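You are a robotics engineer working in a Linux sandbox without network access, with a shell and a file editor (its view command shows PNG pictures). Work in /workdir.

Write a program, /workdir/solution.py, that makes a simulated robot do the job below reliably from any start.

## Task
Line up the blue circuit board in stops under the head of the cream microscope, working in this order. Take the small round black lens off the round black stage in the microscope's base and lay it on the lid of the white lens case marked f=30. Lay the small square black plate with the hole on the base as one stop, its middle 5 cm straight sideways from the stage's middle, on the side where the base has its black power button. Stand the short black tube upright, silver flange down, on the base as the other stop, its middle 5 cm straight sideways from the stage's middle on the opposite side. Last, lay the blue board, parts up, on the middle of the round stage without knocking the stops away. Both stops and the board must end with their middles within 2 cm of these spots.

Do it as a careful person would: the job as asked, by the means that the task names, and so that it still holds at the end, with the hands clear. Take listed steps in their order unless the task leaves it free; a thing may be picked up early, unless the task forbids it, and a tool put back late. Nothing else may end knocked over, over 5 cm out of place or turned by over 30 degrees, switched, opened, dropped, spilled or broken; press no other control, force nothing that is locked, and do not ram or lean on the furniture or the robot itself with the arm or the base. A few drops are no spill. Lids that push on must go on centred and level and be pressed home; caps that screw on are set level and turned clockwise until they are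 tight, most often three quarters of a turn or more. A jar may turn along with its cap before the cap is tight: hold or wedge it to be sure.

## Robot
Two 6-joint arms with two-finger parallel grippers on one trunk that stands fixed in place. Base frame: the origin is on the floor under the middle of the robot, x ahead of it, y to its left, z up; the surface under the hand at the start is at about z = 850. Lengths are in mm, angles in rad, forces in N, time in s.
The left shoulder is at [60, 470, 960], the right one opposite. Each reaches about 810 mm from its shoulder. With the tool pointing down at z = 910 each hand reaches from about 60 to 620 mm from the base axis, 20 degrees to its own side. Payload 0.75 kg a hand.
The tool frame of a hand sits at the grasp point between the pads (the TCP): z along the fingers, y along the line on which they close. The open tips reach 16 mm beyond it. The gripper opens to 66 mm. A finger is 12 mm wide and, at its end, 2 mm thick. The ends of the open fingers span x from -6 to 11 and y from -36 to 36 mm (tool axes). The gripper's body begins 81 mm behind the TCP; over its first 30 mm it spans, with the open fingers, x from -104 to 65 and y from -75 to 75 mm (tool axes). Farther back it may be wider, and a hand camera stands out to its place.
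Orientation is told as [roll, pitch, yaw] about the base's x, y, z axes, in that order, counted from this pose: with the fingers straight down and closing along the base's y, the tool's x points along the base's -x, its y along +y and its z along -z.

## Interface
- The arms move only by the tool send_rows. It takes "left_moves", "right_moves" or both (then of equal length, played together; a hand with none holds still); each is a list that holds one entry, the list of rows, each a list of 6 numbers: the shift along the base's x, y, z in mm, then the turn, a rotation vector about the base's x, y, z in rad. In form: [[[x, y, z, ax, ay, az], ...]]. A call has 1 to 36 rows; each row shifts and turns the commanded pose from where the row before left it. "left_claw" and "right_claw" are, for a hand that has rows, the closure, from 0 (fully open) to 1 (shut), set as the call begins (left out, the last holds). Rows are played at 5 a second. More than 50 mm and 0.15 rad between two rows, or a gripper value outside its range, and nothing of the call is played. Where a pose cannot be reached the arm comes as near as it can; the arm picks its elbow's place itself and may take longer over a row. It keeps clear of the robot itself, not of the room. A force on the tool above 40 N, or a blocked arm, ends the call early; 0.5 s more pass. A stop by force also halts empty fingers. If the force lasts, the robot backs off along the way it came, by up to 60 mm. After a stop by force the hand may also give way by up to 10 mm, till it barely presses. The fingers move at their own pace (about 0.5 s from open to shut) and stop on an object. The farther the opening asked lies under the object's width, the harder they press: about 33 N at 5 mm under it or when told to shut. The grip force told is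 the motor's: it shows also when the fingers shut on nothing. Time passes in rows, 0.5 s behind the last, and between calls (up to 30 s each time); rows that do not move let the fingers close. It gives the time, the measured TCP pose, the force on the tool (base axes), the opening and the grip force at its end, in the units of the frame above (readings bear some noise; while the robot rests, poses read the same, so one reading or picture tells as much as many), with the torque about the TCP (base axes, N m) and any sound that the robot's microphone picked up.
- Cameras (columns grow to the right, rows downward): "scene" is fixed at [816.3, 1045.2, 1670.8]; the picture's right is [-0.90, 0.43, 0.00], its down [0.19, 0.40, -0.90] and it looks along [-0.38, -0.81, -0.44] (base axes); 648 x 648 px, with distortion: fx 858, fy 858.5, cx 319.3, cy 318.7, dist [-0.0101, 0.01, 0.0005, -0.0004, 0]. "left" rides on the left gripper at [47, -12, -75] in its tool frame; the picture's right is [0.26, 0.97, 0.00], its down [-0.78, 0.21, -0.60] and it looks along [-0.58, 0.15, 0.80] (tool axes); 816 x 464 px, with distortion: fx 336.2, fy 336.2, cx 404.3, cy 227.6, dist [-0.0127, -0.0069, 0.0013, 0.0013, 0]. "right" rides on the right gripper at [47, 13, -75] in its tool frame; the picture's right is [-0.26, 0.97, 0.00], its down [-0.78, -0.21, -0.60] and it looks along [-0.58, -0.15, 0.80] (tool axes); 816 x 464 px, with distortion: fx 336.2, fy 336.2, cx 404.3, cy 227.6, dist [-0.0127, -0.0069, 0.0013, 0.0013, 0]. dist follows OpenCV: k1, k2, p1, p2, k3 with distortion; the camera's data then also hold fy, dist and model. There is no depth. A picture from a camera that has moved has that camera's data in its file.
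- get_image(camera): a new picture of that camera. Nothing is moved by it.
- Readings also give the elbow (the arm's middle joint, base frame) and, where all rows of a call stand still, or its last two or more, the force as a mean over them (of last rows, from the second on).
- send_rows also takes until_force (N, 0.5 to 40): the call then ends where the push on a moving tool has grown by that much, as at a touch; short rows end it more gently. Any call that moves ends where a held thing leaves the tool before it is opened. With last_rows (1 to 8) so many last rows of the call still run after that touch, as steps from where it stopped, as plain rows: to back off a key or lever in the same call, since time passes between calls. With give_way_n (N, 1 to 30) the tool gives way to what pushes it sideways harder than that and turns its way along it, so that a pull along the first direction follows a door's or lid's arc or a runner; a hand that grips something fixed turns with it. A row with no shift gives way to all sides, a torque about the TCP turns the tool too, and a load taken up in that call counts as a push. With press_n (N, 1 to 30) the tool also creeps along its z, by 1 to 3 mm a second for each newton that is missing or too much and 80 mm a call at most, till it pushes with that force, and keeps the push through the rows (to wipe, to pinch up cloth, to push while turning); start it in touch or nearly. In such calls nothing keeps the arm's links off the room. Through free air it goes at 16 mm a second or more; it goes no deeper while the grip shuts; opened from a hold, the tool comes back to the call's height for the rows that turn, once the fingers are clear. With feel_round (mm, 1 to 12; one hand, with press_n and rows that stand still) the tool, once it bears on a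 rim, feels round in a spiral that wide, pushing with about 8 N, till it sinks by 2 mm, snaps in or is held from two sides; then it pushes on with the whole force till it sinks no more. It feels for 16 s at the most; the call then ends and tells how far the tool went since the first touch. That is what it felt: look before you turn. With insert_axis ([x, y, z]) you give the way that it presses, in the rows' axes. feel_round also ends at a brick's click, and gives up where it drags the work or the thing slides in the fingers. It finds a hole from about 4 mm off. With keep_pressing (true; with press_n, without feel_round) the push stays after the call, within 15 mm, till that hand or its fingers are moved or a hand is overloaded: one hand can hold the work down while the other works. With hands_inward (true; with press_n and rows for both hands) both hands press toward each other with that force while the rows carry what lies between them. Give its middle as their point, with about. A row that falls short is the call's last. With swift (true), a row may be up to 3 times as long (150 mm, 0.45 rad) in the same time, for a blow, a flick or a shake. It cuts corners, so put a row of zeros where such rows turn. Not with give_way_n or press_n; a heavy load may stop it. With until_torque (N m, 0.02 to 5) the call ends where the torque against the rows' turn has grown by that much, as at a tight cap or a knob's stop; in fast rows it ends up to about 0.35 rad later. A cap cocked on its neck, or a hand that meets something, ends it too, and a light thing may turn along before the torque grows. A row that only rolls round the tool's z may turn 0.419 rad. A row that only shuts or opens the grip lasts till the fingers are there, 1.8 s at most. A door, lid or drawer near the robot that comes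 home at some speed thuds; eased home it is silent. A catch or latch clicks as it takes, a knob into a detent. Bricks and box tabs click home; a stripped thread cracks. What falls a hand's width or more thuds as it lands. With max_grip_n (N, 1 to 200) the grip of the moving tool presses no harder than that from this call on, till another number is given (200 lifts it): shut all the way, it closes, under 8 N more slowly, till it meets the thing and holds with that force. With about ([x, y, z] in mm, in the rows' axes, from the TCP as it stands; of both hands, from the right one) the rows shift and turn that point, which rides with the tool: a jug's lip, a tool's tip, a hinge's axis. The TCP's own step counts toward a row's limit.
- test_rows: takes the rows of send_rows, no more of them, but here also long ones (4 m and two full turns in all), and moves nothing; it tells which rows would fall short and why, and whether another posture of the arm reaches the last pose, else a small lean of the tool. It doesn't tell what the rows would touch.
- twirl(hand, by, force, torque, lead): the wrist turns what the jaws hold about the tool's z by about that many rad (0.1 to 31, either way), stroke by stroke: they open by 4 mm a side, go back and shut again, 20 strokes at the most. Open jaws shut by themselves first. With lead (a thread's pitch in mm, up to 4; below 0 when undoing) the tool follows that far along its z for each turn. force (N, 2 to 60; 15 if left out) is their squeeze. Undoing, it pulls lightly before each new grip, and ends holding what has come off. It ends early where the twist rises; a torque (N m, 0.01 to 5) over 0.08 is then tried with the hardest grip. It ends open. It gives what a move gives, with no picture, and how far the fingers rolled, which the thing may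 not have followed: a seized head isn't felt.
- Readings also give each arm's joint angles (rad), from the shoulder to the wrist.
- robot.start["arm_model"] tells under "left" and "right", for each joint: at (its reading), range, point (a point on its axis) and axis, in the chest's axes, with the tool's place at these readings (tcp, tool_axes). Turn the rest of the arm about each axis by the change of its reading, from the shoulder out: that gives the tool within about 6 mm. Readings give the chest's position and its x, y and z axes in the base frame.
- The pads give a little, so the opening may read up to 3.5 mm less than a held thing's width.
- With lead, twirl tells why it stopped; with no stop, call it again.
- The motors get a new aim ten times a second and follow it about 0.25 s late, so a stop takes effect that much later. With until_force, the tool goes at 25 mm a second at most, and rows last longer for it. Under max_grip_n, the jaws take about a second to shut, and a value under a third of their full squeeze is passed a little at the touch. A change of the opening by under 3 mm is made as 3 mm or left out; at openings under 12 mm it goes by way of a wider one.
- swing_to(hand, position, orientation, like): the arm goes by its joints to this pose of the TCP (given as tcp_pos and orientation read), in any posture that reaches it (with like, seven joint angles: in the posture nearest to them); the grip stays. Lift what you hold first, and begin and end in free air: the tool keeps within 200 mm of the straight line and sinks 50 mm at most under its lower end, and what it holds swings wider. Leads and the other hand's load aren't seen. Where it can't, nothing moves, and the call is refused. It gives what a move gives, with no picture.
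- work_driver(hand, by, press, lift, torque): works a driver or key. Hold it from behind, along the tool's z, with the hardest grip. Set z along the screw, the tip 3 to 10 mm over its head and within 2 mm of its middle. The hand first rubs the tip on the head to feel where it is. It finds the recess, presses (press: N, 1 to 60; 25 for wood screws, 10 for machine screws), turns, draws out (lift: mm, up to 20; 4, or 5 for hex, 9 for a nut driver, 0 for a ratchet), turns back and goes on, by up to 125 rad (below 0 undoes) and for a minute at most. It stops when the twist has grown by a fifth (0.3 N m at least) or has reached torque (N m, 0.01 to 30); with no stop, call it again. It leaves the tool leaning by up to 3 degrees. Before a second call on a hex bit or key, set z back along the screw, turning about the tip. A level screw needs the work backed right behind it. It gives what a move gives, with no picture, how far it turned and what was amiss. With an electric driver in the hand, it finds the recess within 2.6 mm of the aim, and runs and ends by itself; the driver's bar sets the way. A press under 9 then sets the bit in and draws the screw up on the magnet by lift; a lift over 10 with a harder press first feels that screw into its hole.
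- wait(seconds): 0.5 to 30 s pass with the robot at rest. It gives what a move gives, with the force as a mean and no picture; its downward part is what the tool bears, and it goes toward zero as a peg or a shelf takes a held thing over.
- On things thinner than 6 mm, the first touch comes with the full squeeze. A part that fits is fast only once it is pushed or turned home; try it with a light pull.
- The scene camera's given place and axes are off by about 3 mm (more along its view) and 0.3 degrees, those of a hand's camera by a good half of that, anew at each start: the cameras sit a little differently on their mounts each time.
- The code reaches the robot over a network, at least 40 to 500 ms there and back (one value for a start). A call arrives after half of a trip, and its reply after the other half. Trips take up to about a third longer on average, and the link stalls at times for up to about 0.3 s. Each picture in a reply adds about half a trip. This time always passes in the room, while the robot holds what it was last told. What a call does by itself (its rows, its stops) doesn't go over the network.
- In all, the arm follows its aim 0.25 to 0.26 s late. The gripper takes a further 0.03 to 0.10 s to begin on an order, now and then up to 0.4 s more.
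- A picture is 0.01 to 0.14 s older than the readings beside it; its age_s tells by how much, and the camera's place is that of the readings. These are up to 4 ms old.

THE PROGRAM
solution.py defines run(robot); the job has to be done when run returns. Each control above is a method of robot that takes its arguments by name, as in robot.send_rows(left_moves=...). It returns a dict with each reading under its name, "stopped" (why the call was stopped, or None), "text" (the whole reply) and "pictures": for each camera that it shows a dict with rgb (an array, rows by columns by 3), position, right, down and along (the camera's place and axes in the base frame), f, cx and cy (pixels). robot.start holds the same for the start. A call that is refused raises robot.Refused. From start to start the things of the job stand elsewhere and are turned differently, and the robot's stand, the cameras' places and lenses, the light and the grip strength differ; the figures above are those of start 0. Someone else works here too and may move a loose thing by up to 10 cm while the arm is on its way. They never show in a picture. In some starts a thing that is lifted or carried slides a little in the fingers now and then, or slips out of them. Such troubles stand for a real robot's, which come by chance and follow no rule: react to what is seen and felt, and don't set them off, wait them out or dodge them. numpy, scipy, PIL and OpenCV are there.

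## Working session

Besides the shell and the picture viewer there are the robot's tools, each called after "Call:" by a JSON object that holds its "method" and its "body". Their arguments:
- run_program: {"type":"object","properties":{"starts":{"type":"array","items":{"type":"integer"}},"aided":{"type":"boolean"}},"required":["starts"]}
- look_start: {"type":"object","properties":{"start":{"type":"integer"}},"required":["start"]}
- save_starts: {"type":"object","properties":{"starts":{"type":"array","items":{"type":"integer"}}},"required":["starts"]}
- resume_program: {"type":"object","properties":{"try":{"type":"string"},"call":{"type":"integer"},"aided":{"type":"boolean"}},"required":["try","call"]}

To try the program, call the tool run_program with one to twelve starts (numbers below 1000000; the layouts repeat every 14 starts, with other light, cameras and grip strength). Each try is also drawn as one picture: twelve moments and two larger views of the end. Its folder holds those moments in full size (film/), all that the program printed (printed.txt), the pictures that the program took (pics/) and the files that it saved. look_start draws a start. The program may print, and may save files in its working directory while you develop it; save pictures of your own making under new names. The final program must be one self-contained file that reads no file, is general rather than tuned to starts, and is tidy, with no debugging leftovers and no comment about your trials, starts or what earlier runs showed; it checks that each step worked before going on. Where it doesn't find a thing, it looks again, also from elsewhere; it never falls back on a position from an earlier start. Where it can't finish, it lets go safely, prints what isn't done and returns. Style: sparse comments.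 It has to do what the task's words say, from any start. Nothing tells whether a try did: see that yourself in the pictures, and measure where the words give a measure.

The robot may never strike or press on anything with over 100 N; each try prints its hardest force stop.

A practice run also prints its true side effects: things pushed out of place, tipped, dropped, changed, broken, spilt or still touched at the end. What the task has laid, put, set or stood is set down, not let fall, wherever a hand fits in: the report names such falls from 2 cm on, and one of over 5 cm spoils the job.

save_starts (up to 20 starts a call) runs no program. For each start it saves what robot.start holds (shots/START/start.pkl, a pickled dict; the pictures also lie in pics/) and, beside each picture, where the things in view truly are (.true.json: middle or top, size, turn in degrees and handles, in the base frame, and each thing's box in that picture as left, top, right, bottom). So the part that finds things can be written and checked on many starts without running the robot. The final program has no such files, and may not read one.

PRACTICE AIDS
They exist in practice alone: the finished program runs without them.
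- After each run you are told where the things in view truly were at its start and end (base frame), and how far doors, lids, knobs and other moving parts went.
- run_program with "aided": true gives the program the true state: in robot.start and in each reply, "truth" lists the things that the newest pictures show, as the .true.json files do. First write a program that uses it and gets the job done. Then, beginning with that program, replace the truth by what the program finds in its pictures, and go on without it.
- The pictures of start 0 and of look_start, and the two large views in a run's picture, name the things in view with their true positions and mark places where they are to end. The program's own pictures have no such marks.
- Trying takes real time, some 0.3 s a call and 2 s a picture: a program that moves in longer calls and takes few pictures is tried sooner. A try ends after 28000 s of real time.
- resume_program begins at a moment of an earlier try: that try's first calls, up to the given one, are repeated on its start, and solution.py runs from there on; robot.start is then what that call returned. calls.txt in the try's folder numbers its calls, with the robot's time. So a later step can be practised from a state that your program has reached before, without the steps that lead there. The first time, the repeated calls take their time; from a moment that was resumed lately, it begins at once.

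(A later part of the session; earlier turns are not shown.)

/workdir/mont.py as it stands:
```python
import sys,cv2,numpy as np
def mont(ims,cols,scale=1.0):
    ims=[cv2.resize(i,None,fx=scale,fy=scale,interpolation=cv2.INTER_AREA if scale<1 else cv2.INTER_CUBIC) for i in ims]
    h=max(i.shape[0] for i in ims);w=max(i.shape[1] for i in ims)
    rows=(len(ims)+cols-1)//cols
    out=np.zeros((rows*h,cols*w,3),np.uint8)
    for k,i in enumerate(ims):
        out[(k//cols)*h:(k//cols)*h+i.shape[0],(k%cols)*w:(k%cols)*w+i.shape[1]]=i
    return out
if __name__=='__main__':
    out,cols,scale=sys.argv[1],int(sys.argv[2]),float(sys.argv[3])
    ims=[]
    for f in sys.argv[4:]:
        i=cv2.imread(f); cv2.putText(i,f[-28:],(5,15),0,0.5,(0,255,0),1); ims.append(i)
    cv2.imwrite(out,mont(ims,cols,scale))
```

View /workdir/v/a.png

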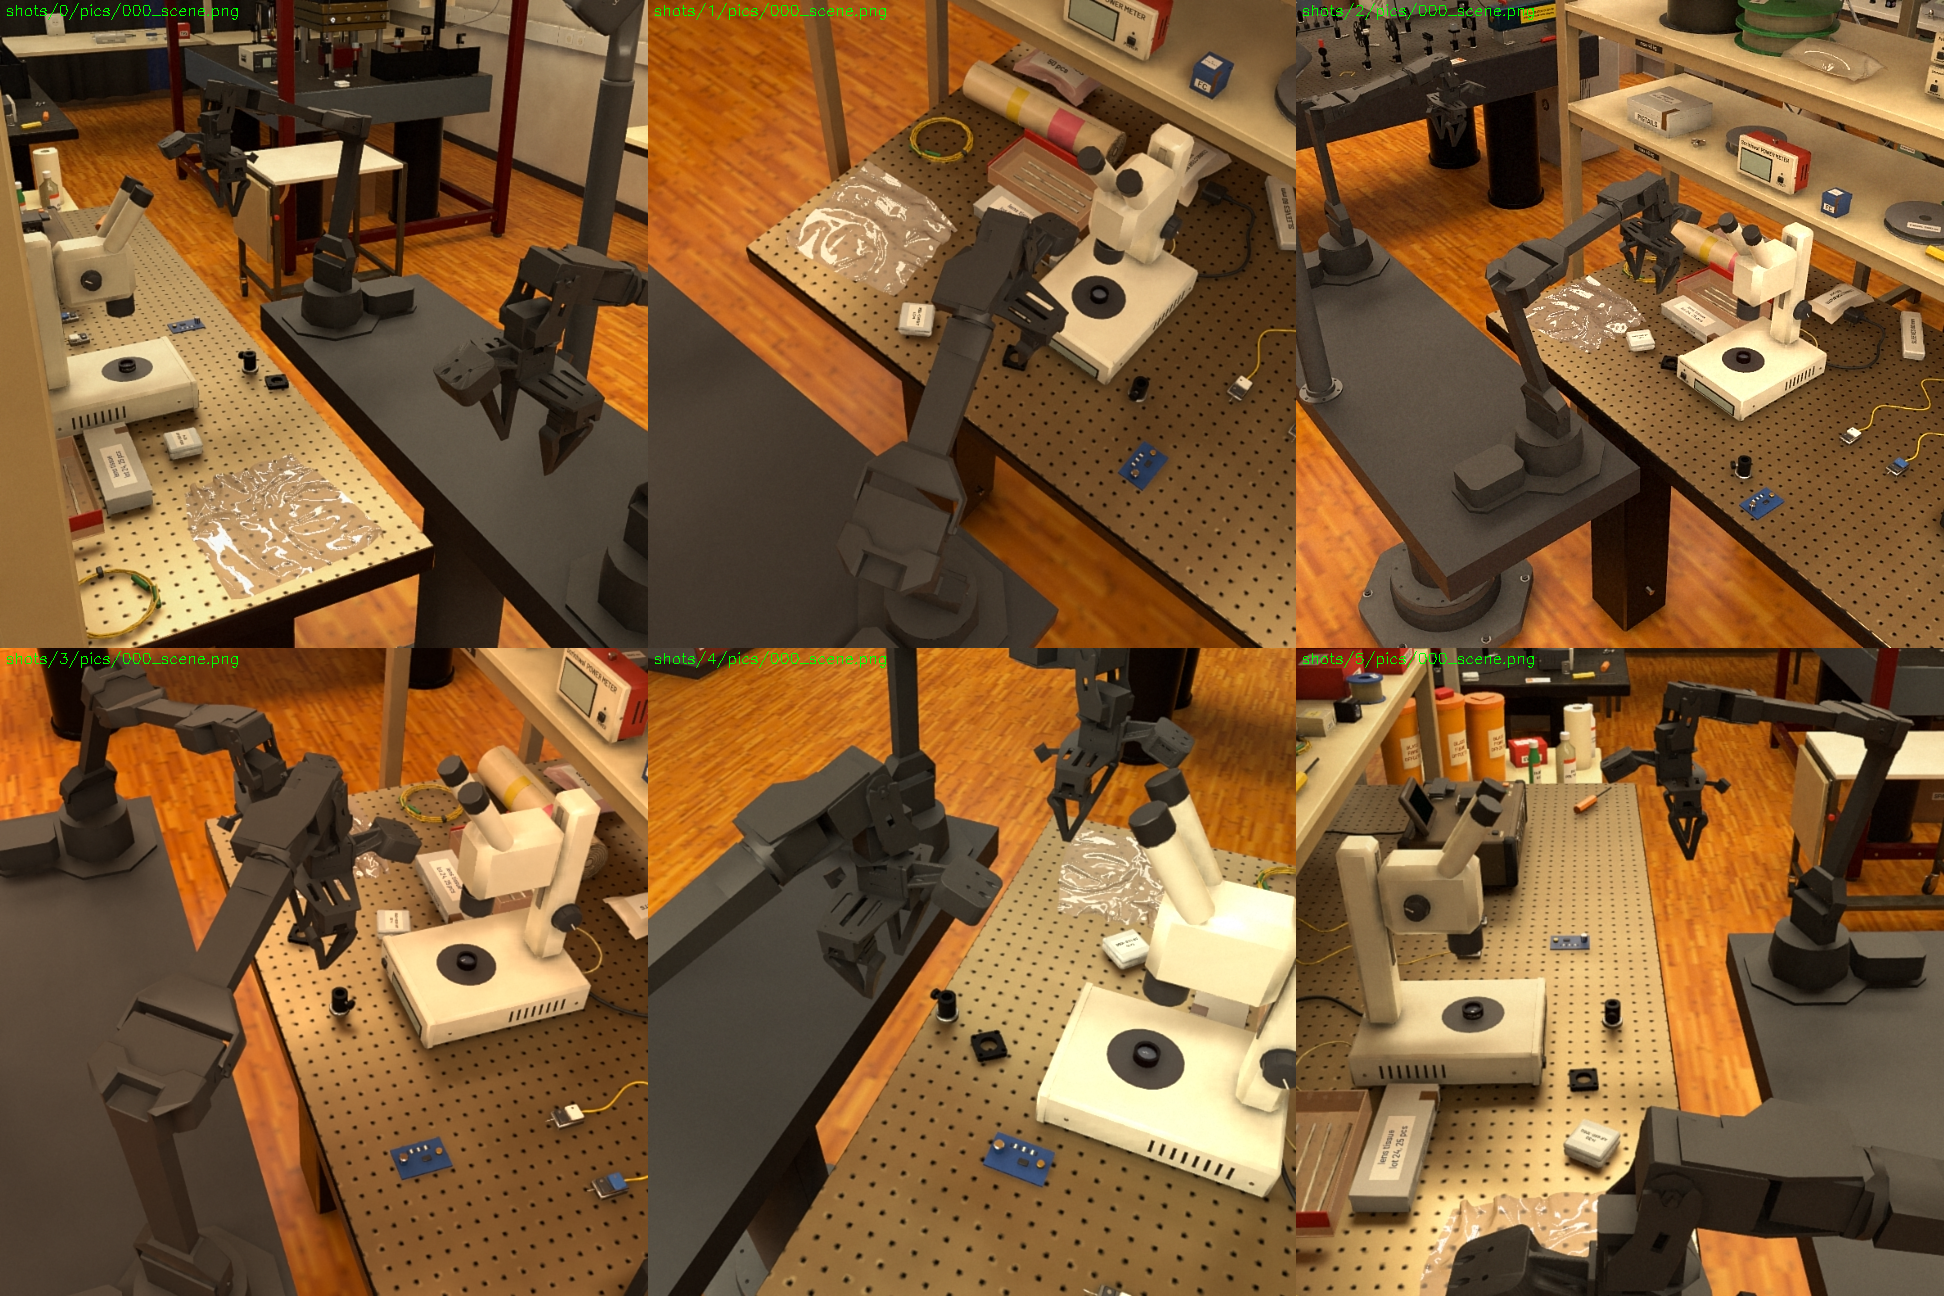

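View /workdir/v/b.png

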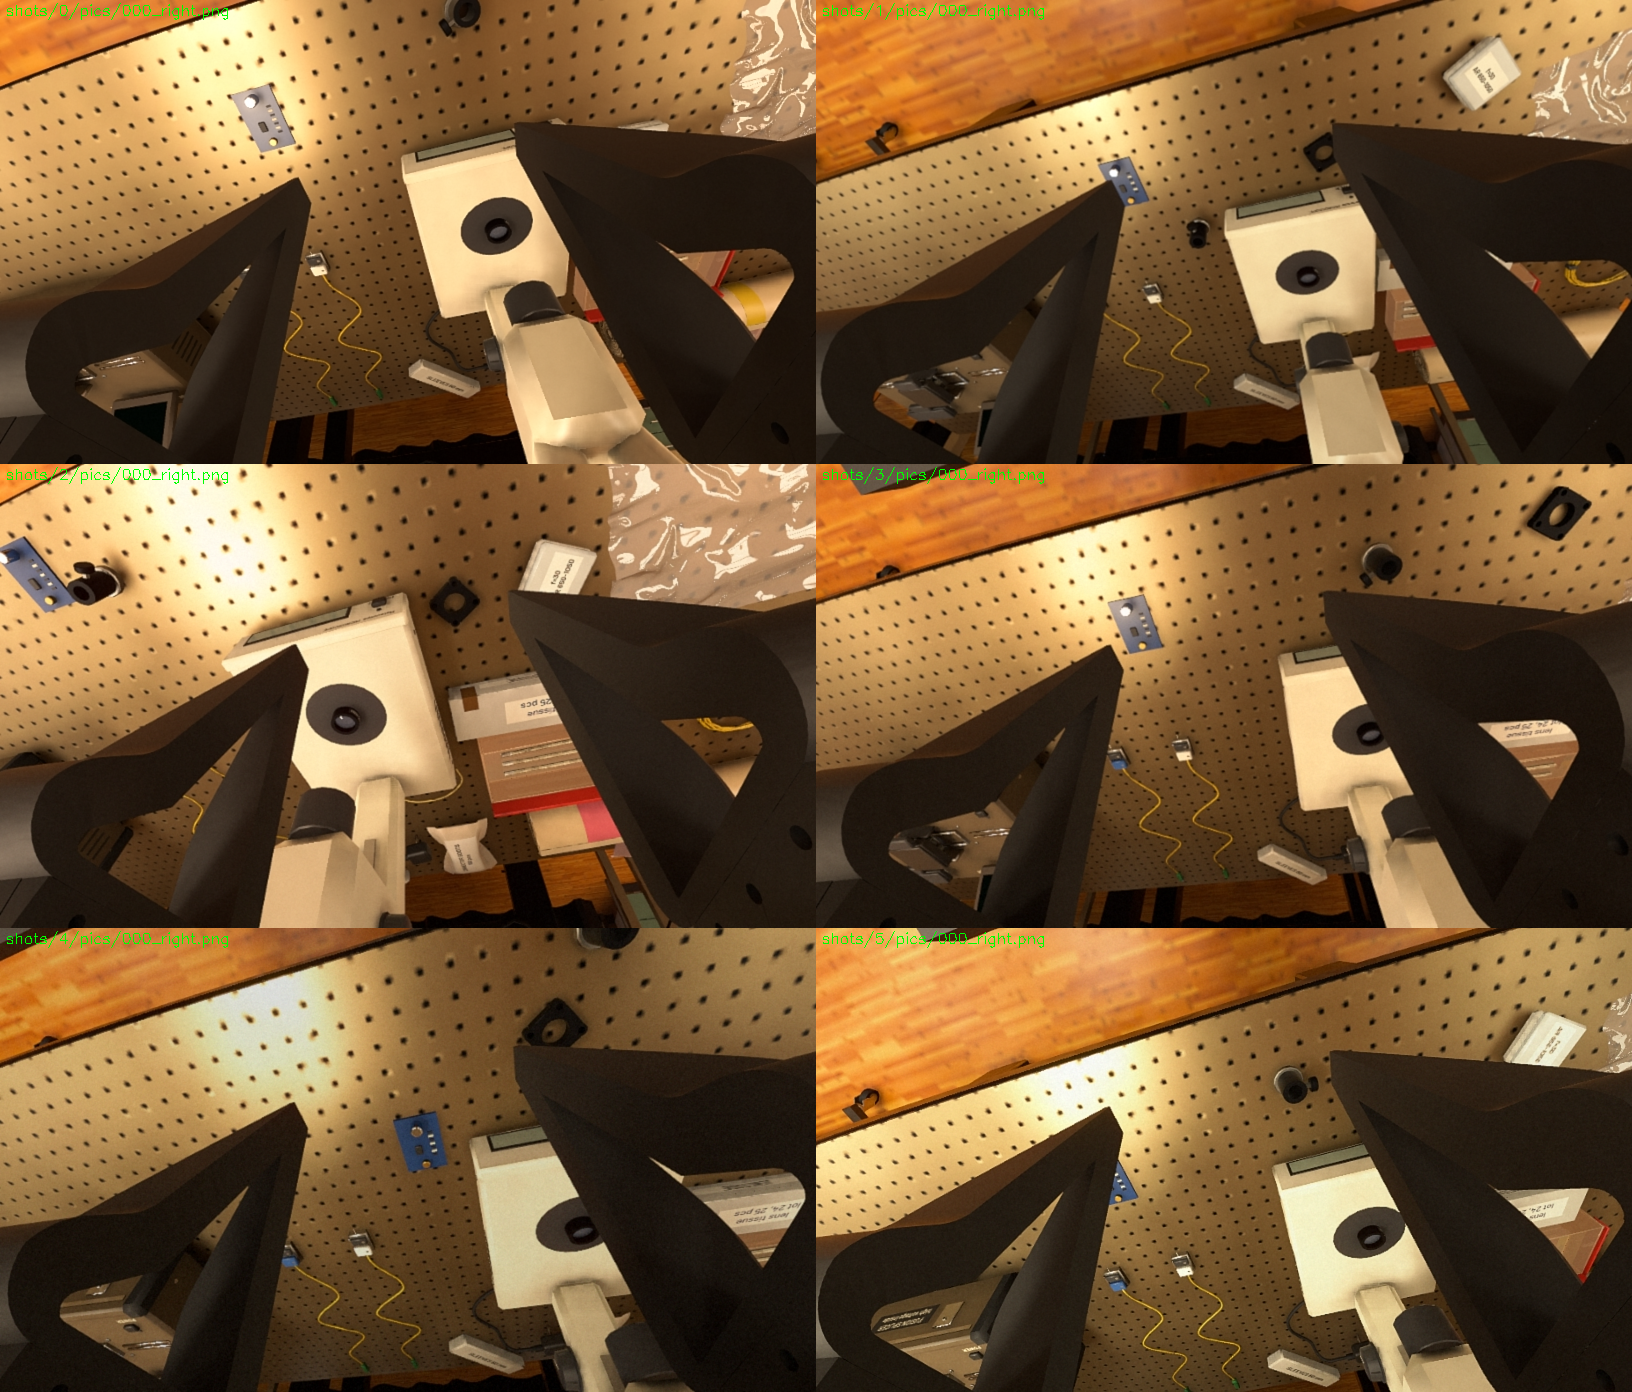

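```bash
cd /workdir; python3 mont.py v/a.png 3 1.0 shots/{6,7,8,9,10,11}/pics/000_scene.png;python3 mont.py v/b.png 3 1.0 shots/{12,13,14,15,16,17}/pics/000_scene.png; python3 mont.py v/c.png 2 1.0 shots/{4,7,9,10,12,13}/pics/000_left.png
```

```text
(no output)
```

View /workdir/v/a.png

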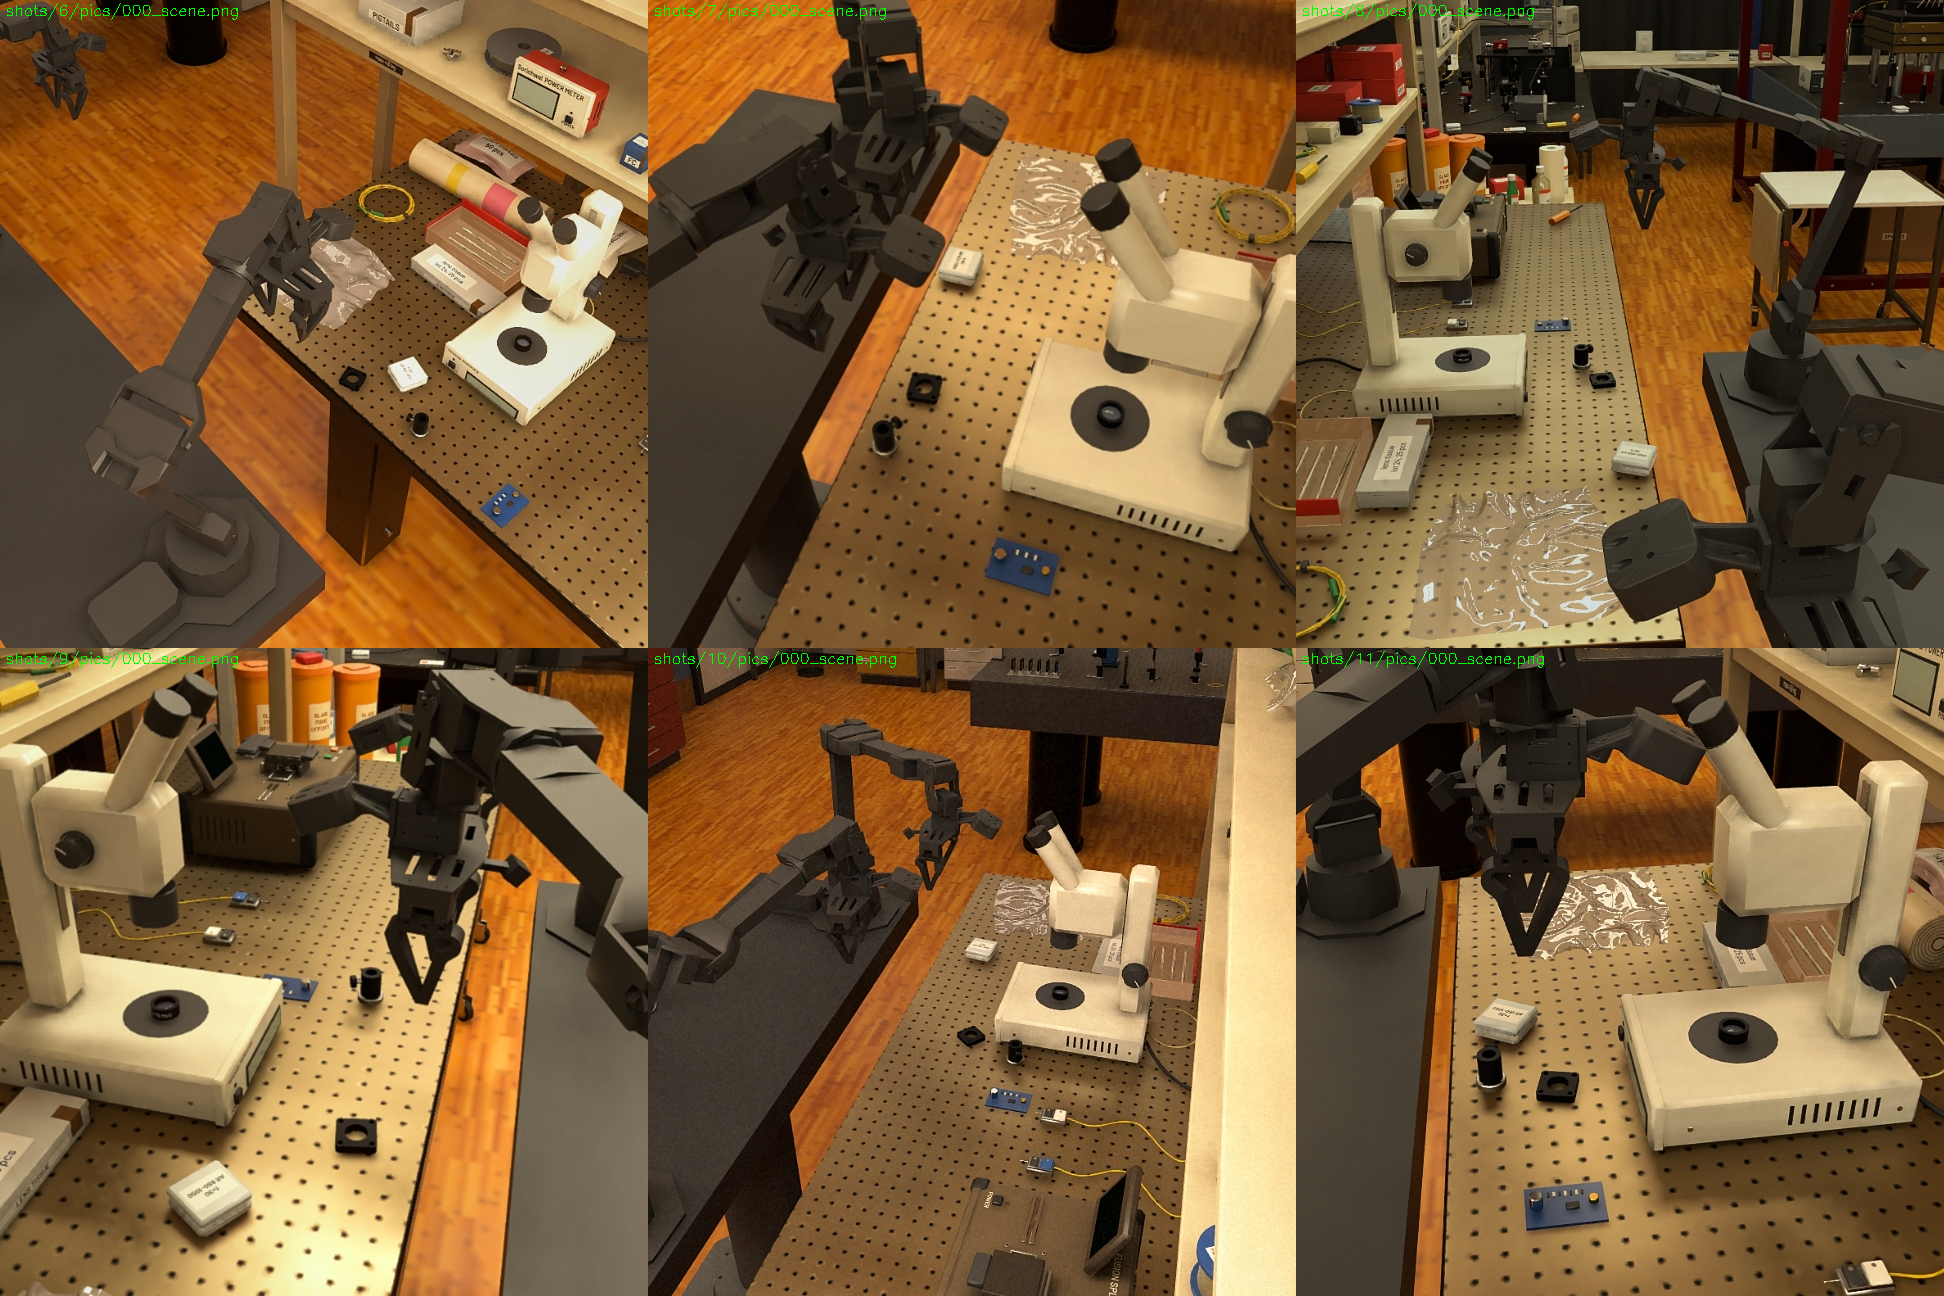

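View /workdir/v/b.png

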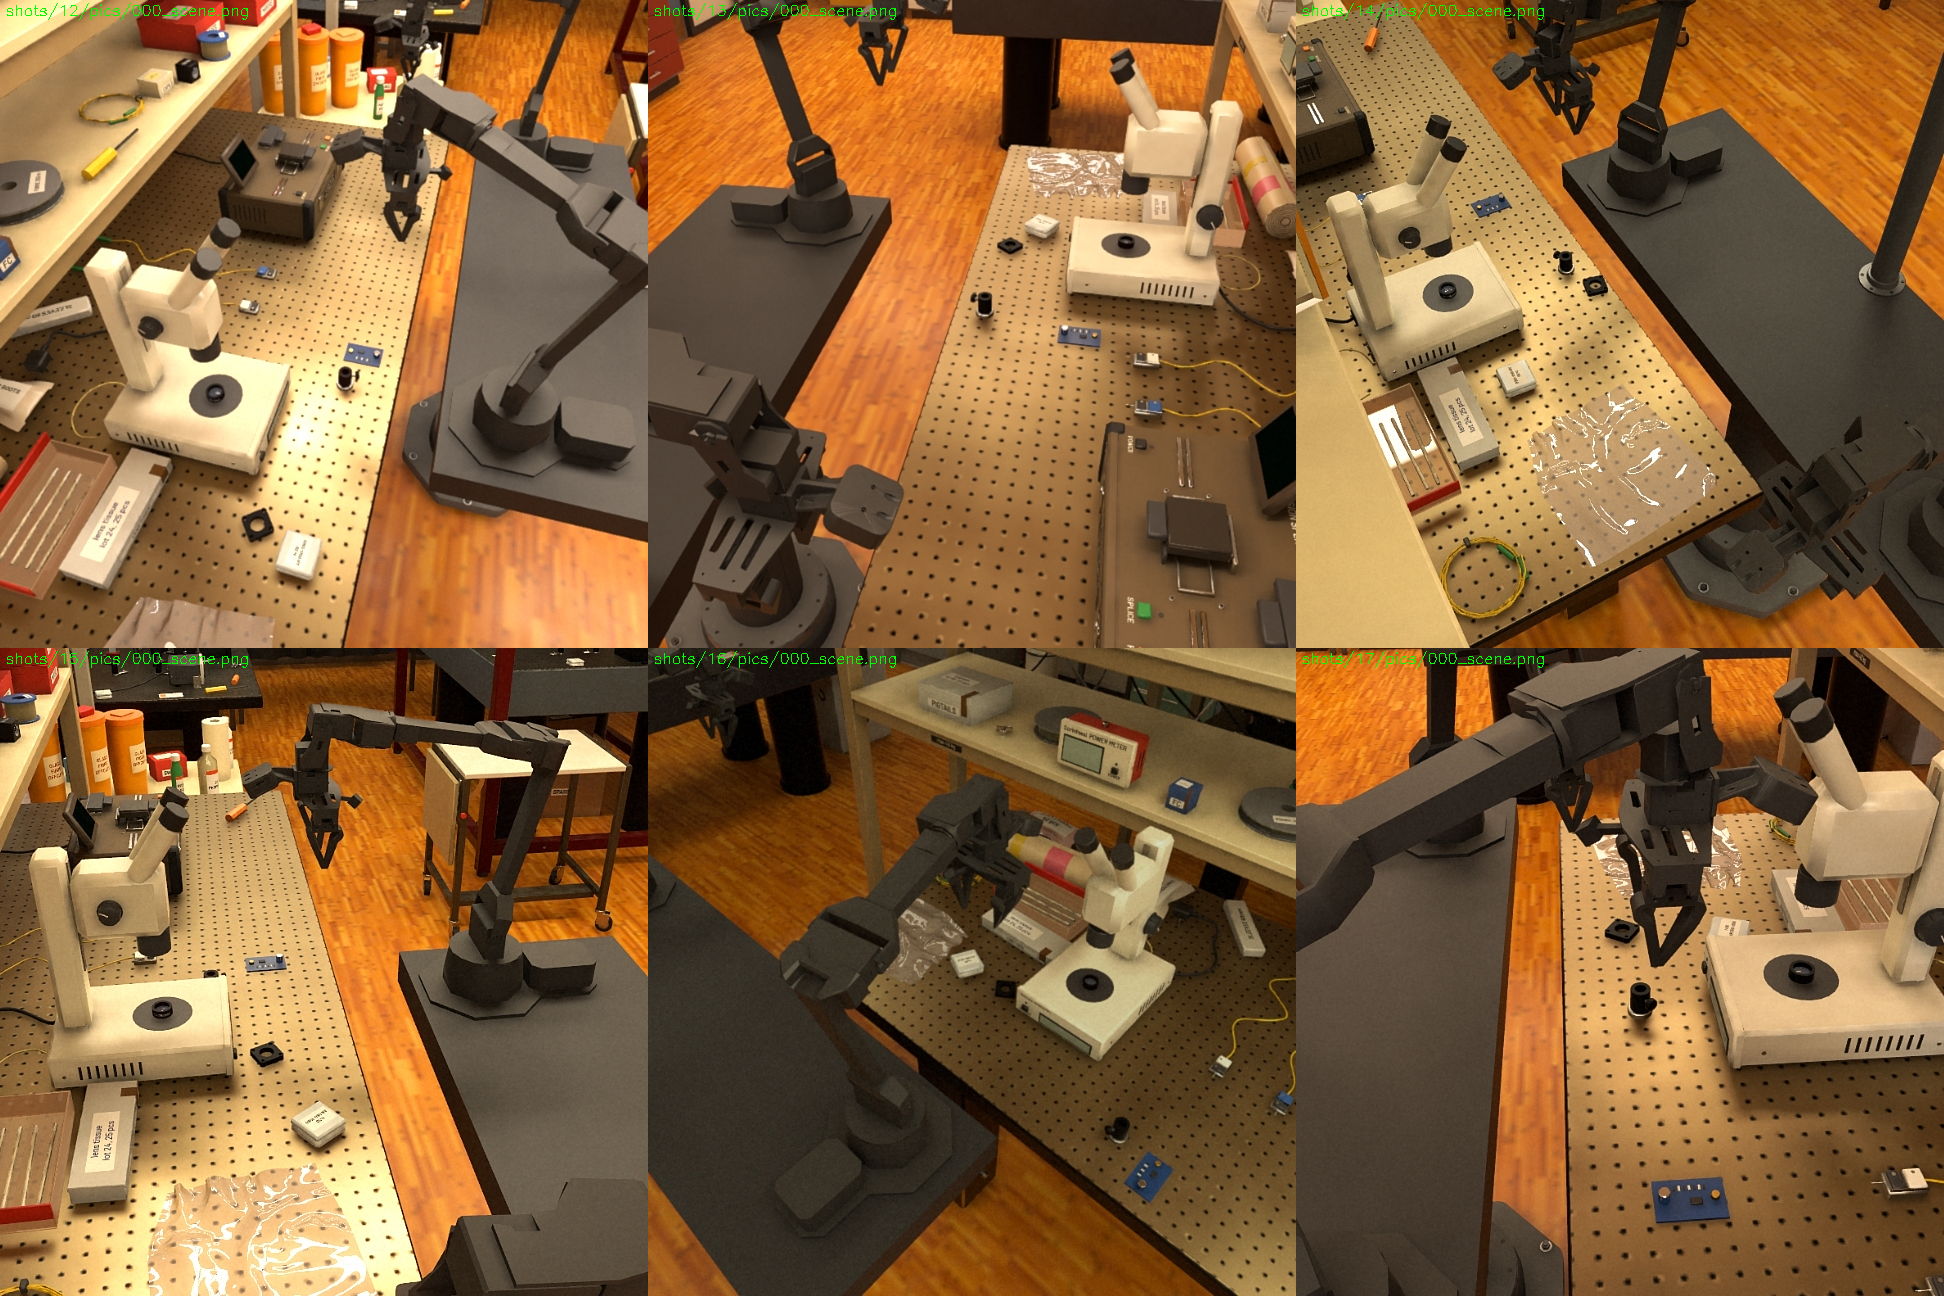

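View /workdir/v/c.png

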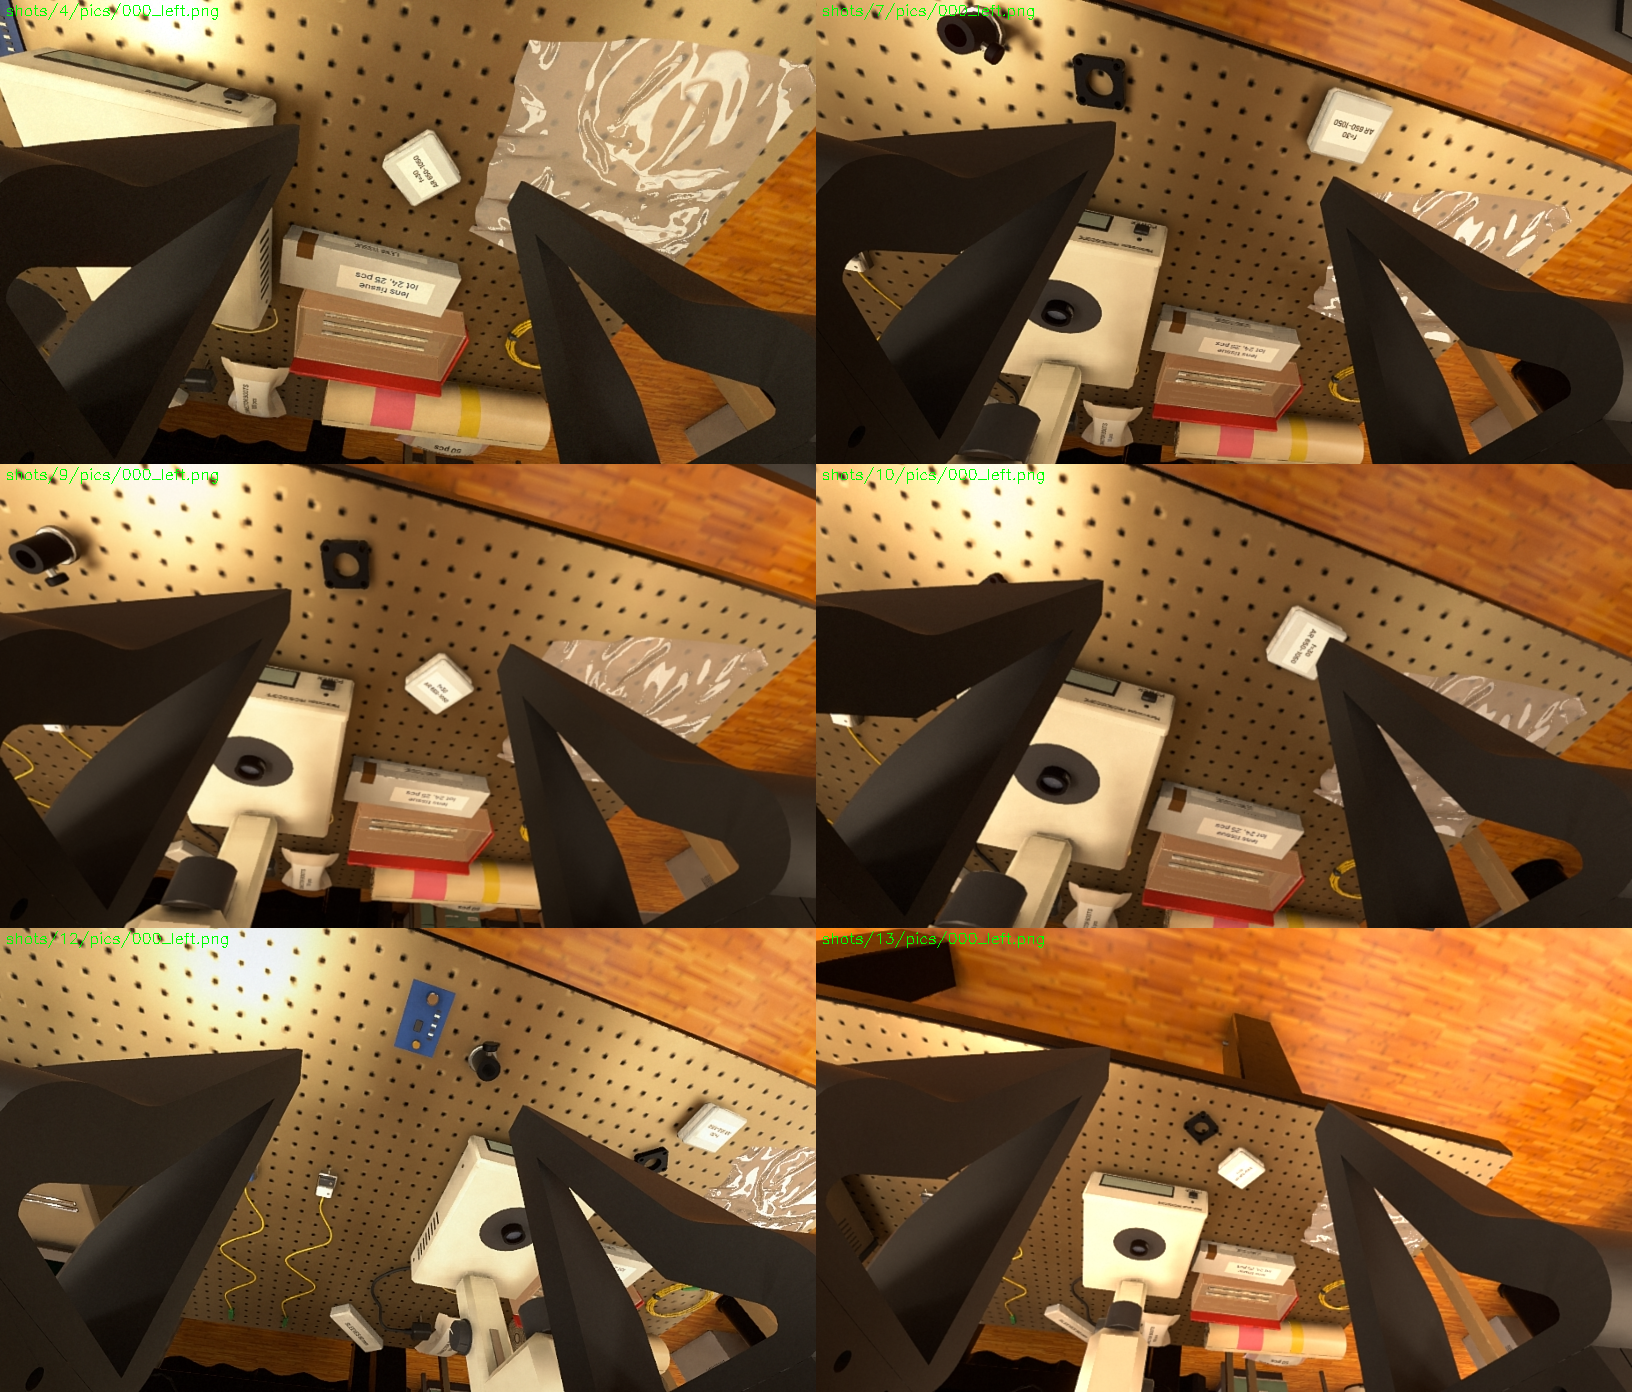

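Call:
{"method": "save_starts", "body": {"starts": [20,21,22,23,24,25,26,27,28,29,30,31,32,33,34,35,36,37,38,39]}}

```text
shots/20: start.pkl, pics/000_scene.true.json, pics/000_right.true.json, pics/000_left.true.json
shots/21: start.pkl, pics/000_scene.true.json, pics/000_right.true.json, pics/000_left.true.json
shots/22: start.pkl, pics/000_scene.true.json, pics/000_right.true.json, pics/000_left.true.json
shots/23: start.pkl, pics/000_scene.true.json, pics/000_right.true.json, pics/000_left.true.json
shots/24: start.pkl, pics/000_scene.true.json, pics/000_right.true.json, pics/000_left.true.json
shots/25: start.pkl, pics/000_scene.true.json, pics/000_right.true.json, pics/000_left.true.json
shots/26: start.pkl, pics/000_scene.true.json, pics/000_right.true.json, pics/000_left.true.json
shots/27: start.pkl, pics/000_scene.true.json, pics/000_right.true.json, pics/000_left.true.json
shots/28: start.pkl, pics/000_scene.true.json, pics/000_right.true.json, pics/000_left.true.json
shots/29: start.pkl, pics/000_scene.true.json, pics/000_right.true.json, pics/000_left.true.json
shots/30: start.pkl, pics/000_scene.true.json, pics/000_right.true.json, pics/000_left.true.json
shots/31: start.pkl, pics/000_scene.true.json, pics/000_right.true.json, pics/000_left.true.json
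shots/32: start.pkl, pics/000_scene.true.json, pics/000_right.true.json, pics/000_left.true.json
shots/33: start.pkl, pics/000_scene.true.json, pics/000_right.true.json, pics/000_left.true.json
shots/34: start.pkl, pics/000_scene.true.json, pics/000_right.true.json, pics/000_left.true.json
shots/35: start.pkl, pics/000_scene.true.json, pics/000_right.true.json, pics/000_left.true.json
shots/36: start.pkl, pics/000_scene.true.json, pics/000_right.true.json, pics/000_left.true.json
shots/37: start.pkl, pics/000_scene.true.json, pics/000_right.true.json, pics/000_left.true.json
shots/38: start.pkl, pics/000_scene.true.json, pics/000_right.true.json, pics/000_left.true.json
shots/39: start.pkl, pics/000_scene.true.json, pics/000_right.true.json, pics/000_left.true.json
```

```bash
cd /workdir; cat > dev.py <<'EOF'
import json,pickle,numpy as np,cv2
from mont import mont
def load(s):
    d=pickle.load(open(f'shots/{s}/start.pkl','rb'))
    T={}
    for c in ('scene','right','left'):
        for t in json.load(open(f'shots/{s}/pics/000_{c}.true.json'))['things']:
            T.setdefault(t['name'],t)
    return d,T
def Rof(p): 
    R=np.array([p['right'],p['down'],p['along']],float)
    u,_,vt=np.linalg.svd(R); return u@vt
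def proj(p,X):
    X=np.asarray(X,float).reshape(-1,3)
    c=(X-np.array(p['position']))@Rof(p).T
    x,y=c[:,0]/c[:,2],c[:,1]/c[:,2]
    k1,k2,p1,p2,k3=p['dist']; r=x*x+y*y; g=1+k1*r+k2*r*r
    xd=x*g+2*p1*x*y+p2*(r+2*x*x); yd=y*g+p1*(r+2*y*y)+2*p2*x*y
    return np.c_[p['f']*xd+p['cx'],p['fy']*yd+p['cy']]
def virtual(p,target,fov_mm,n,up=(0,0,1)):
    """re-render the picture as a camera looking at target, upright"""
    o=np.array(p['position'],float); a=np.array(target,float)-o; D=np.linalg.norm(a); a/=D
    r=np.cross(a,up); r/=np.linalg.norm(r); dn=np.cross(a,r)
    f=n*D/fov_mm
    u,v=np.meshgrid(np.arange(n)-n/2,np.arange(n)-n/2)
    X=o+(a*f+u[...,None]*r+v[...,None]*dn)
    m=proj(p,X).reshape(n,n,2).astype(np.float32)
    im=cv2.remap(np.ascontiguousarray(p['rgb'][...,::-1]),m[...,0],m[...,1],cv2.INTER_CUBIC)
    return im,dict(position=o,right=r,down=dn,along=a,f=f,fy=f,cx=n/2,cy=n/2,dist=np.zeros(5))
def line(im,p,P,col=(0,255,0),closed=False):
    q=proj(p,P); cv2.polylines(im,[np.round(q*16).astype(np.int32)],closed,col,1,cv2.LINE_AA,4)
def box(im,p,lo,hi,R=np.eye(3),t=np.zeros(3),col=(0,255,0)):
    c=np.array([[x,y,z] for x in(lo[0],hi[0]) for y in(lo[1],hi[1]) for z in(lo[2],hi[2])],float)@R.T+t
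    for a,b in[(0,1),(2,3),(4,5),(6,7),(0,2),(1,3),(4,6),(5,7),(0,4),(1,5),(2,6),(3,7)]: line(im,p,c[[a,b]],col)
def circ(im,p,c,r,n=(0,0,1),col=(0,255,0)):
    n=np.array(n,float);n/=np.linalg.norm(n);a=np.cross(n,[0.3,1,0.01]);a/=np.linalg.norm(a);b=np.cross(n,a)
    t=np.linspace(0,2*np.pi,40)[:,None]; line(im,p,np.array(c)+r*(np.cos(t)*a+np.sin(t)*b),col)
def gam(im,g=0.6): return (255*(im/255.)**g).astype(np.uint8)
EOF
cat > m1.py <<'EOF'
from dev import *
ims=[]
for s in [8,9,11,17,15,4]:
    d,T=load(s); S=np.array(T['microscope stage']['top']); p=d['pictures']['scene']
    im,q=virtual(p,S+[10,0,150],480,640)
    circ(im,q,S,45); box(im,q,[-100,-95,-62],[160,95,0],t=S)
    circ(im,q,S+[0,0,110],23);circ(im,q,S+[0,0,150],23)
    box(im,q,[-45,-38,150],[85,38,250],t=S)
    box(im,q,[105,-28,0],[155,28,270],t=S)
    for y in(-32,32):
        line(im,q,S+np.array([[-10,y,250],[-80,y,350]]))
    ims.append(im)
cv2.imwrite('v/a.png',mont(ims,3))
EOF
python3 m1.py
```

```text
(no output)
```

View /workdir/v/a.png

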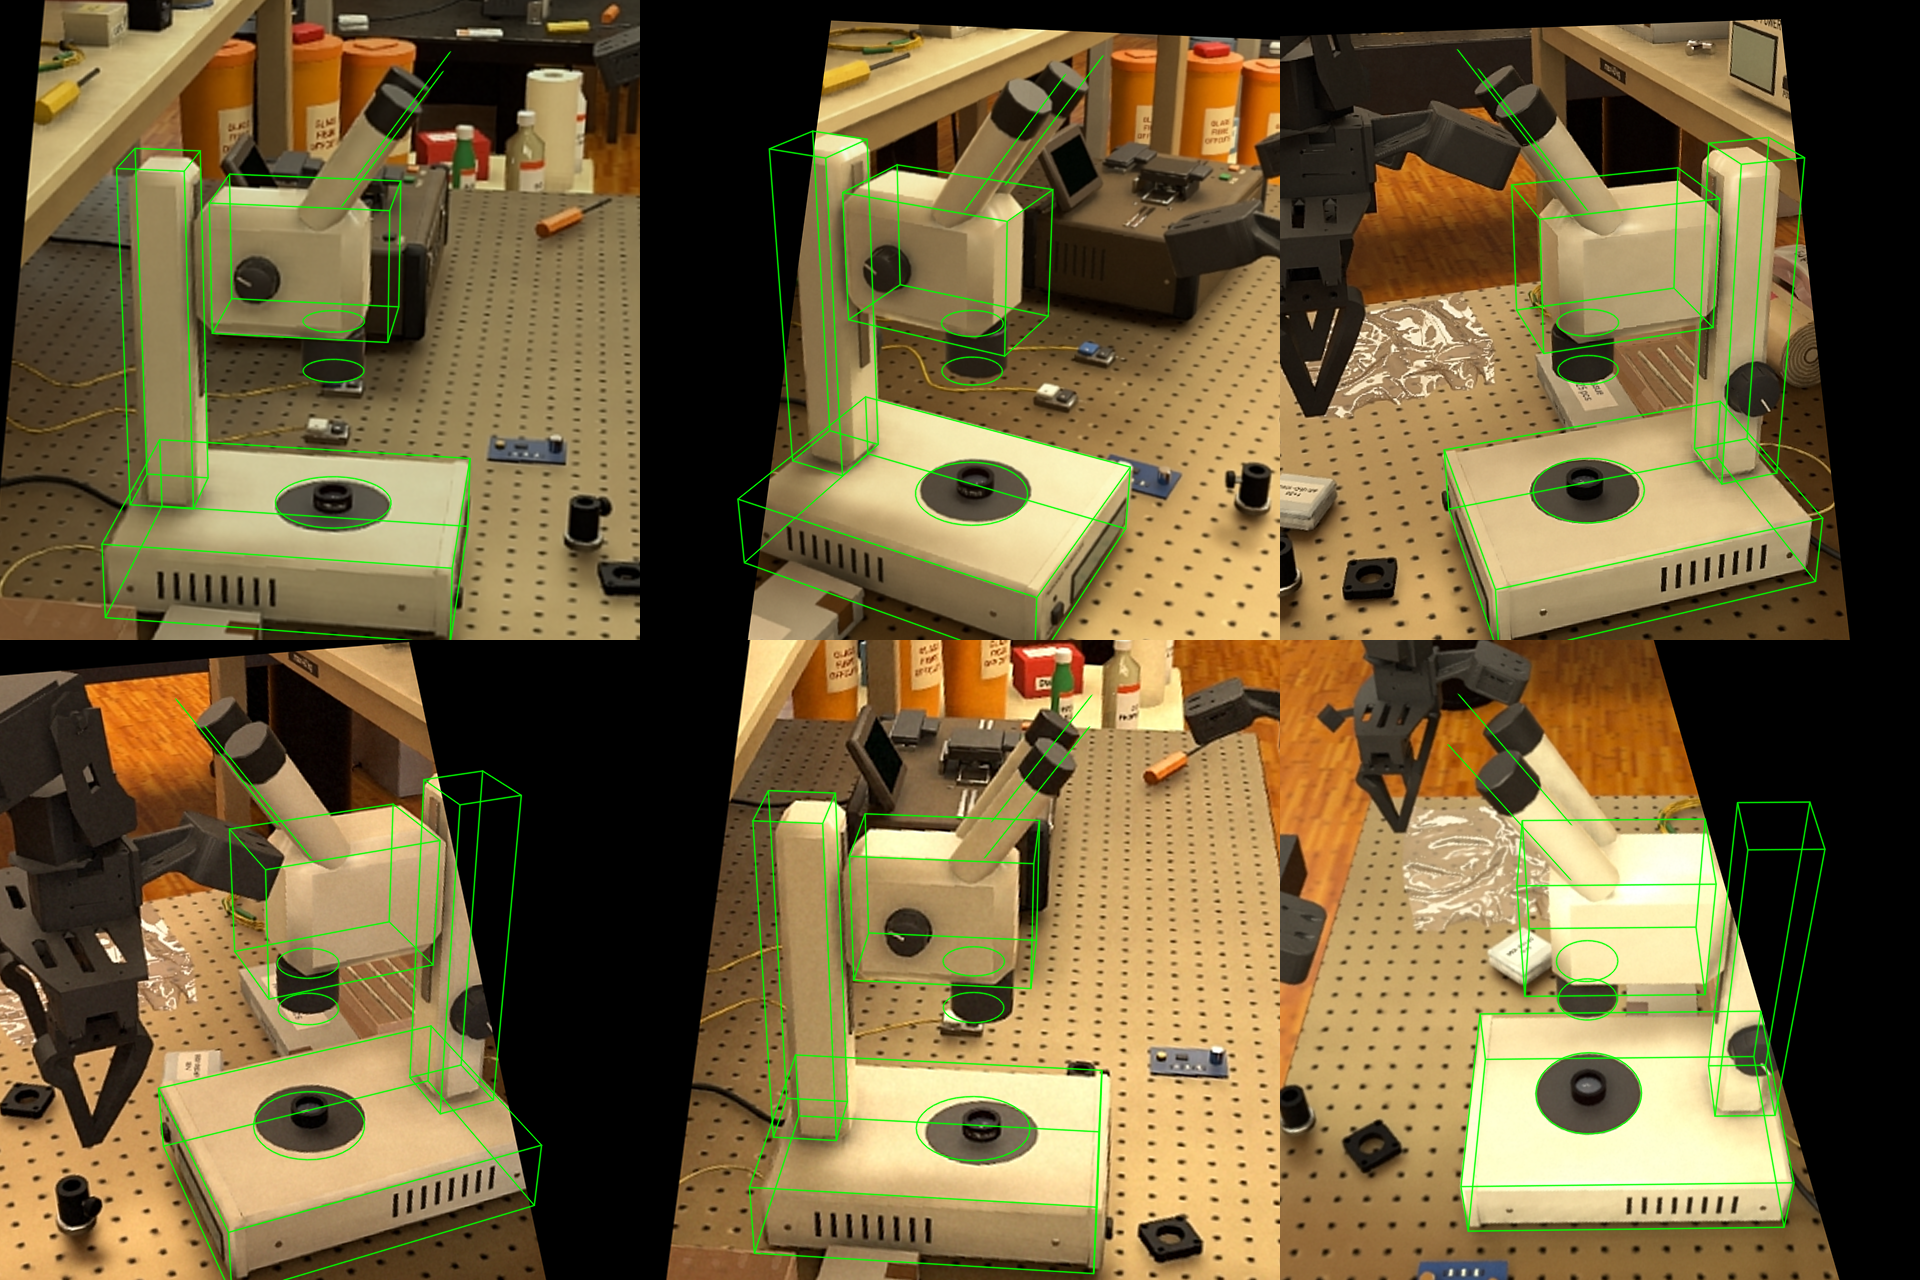

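```bash
cd /workdir; cat > probe_common.py <<'EOF'
import numpy as np, pickle
from scipy.spatial.transform import Rotation as Rot
R0=np.diag([-1.,1,-1])
def Rread(o): return Rot.from_euler('xyz',o).as_matrix()@R0
def Rtool(az,pitch,flip=False):
    R=Rot.from_euler('ZY',[np.radians(az),-np.radians(pitch)]).as_matrix()@R0
    return R@np.diag([-1.,-1,1]) if flip else R
class H:
    def __init__(s,robot,side):
        s.r=robot;s.side=side;s.p=np.array(robot.start[side+'_tcp_pos']);s.R=Rread(robot.start[side+'_orientation']);s.log=[]
    def go(s,p,R,claw=None,step=30,astep=0.12,rest=2,**kw):
        p=np.array(p,float);d=p-s.p;w=Rot.from_matrix(R@s.R.T).as_rotvec()
        n=int(max(1,np.ceil(np.linalg.norm(d)/step),np.ceil(np.linalg.norm(w)/astep)))
        rows=[list(np.r_[d,w]/n)]*n+[[0]*6]*rest
        while rows:
            a={s.side+'_moves':[rows[:36]]};rows=rows[36:]
            if claw is not None:a[s.side+'_claw']=claw
            o=s.r.send_rows(**a,**kw)
        s.p=p;s.R=R
        e=np.array(o[s.side+'_tcp_pos'])-p;ew=np.degrees(Rot.from_matrix(Rread(o[s.side+'_orientation'])@R.T).as_rotvec())
        print('t',o['time'],'cmd',p.round(1),'err',e.round(1),ew.round(1),'F',o[s.side+'_contact_force'],'q',o[s.side+'_joint angles'],'w',o[s.side+'_grip_width'],o['stopped'],list(o.get('pictures',{})))
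        s.o=o;return o
    def snap(s,*cams):
        rec={k:v for k,v in s.o.items() if k!='pictures'};rec['cmd']=(s.p,s.R);rec['pictures']={}
        for c in cams:
            g=s.r.get_image(camera=c);rec['pictures'][c]=g['pictures'][c]
        s.log.append(rec);return g
    def save(s,n='log.pkl'): pickle.dump(s.log,open(n,'wb'))
EOF
cat probe_common.py - > solution.py <<'EOF'
def run(robot):
    h=H(robot,'right')
    o=h.go([250,-250,1100],Rtool(0,0));print(o['text'])
    g=h.snap('scene','right');print(g.keys(),g['text'])
    for az,pi,fl in [(0,30,0),(0,50,0),(45,50,0),(90,50,0),(90,0,0),(135,0,0),(170,0,0),(0,35,1)]:
        if fl: h.go([250,-250,1080],Rtool(179,0))
        h.go([250,-250,1080],Rtool(az,pi,fl)); h.snap('scene','right')
    h.go([250,-250,1080],Rtool(179,0));h.go([250,-250,1080],Rtool(90,0));h.go([250,-250,1080],Rtool(0,0))
    for z in (1000,950,910,885):
        h.go([305,-193,z],Rtool(0,0));h.snap('scene','right')
    h.go([290,-193,920],Rtool(0,20));h.snap('scene','right')
    h.go([280,-193,900],Rtool(0,35));h.snap('scene','right')
    h.go([290,-220,900],Rtool(50,35));h.snap('scene','right')
    h.go([290,-220,960],Rtool(50,35))
    h.go([300,-60,930],Rtool(50,20));h.snap('scene','right')
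    h.go([240,-30,930],Rtool(50,20));h.snap('scene','right')
    h.go([240,-30,930],Rtool(50,20),claw=0.5,rest=5);h.snap('scene','right')
    h.go([240,-30,930],Rtool(50,20),claw=1,rest=5);h.snap('scene','right')
    h.go([250,-200,1050],Rtool(0,0),claw=0)
    h.save()
EOF
```

```text
(no output)
```

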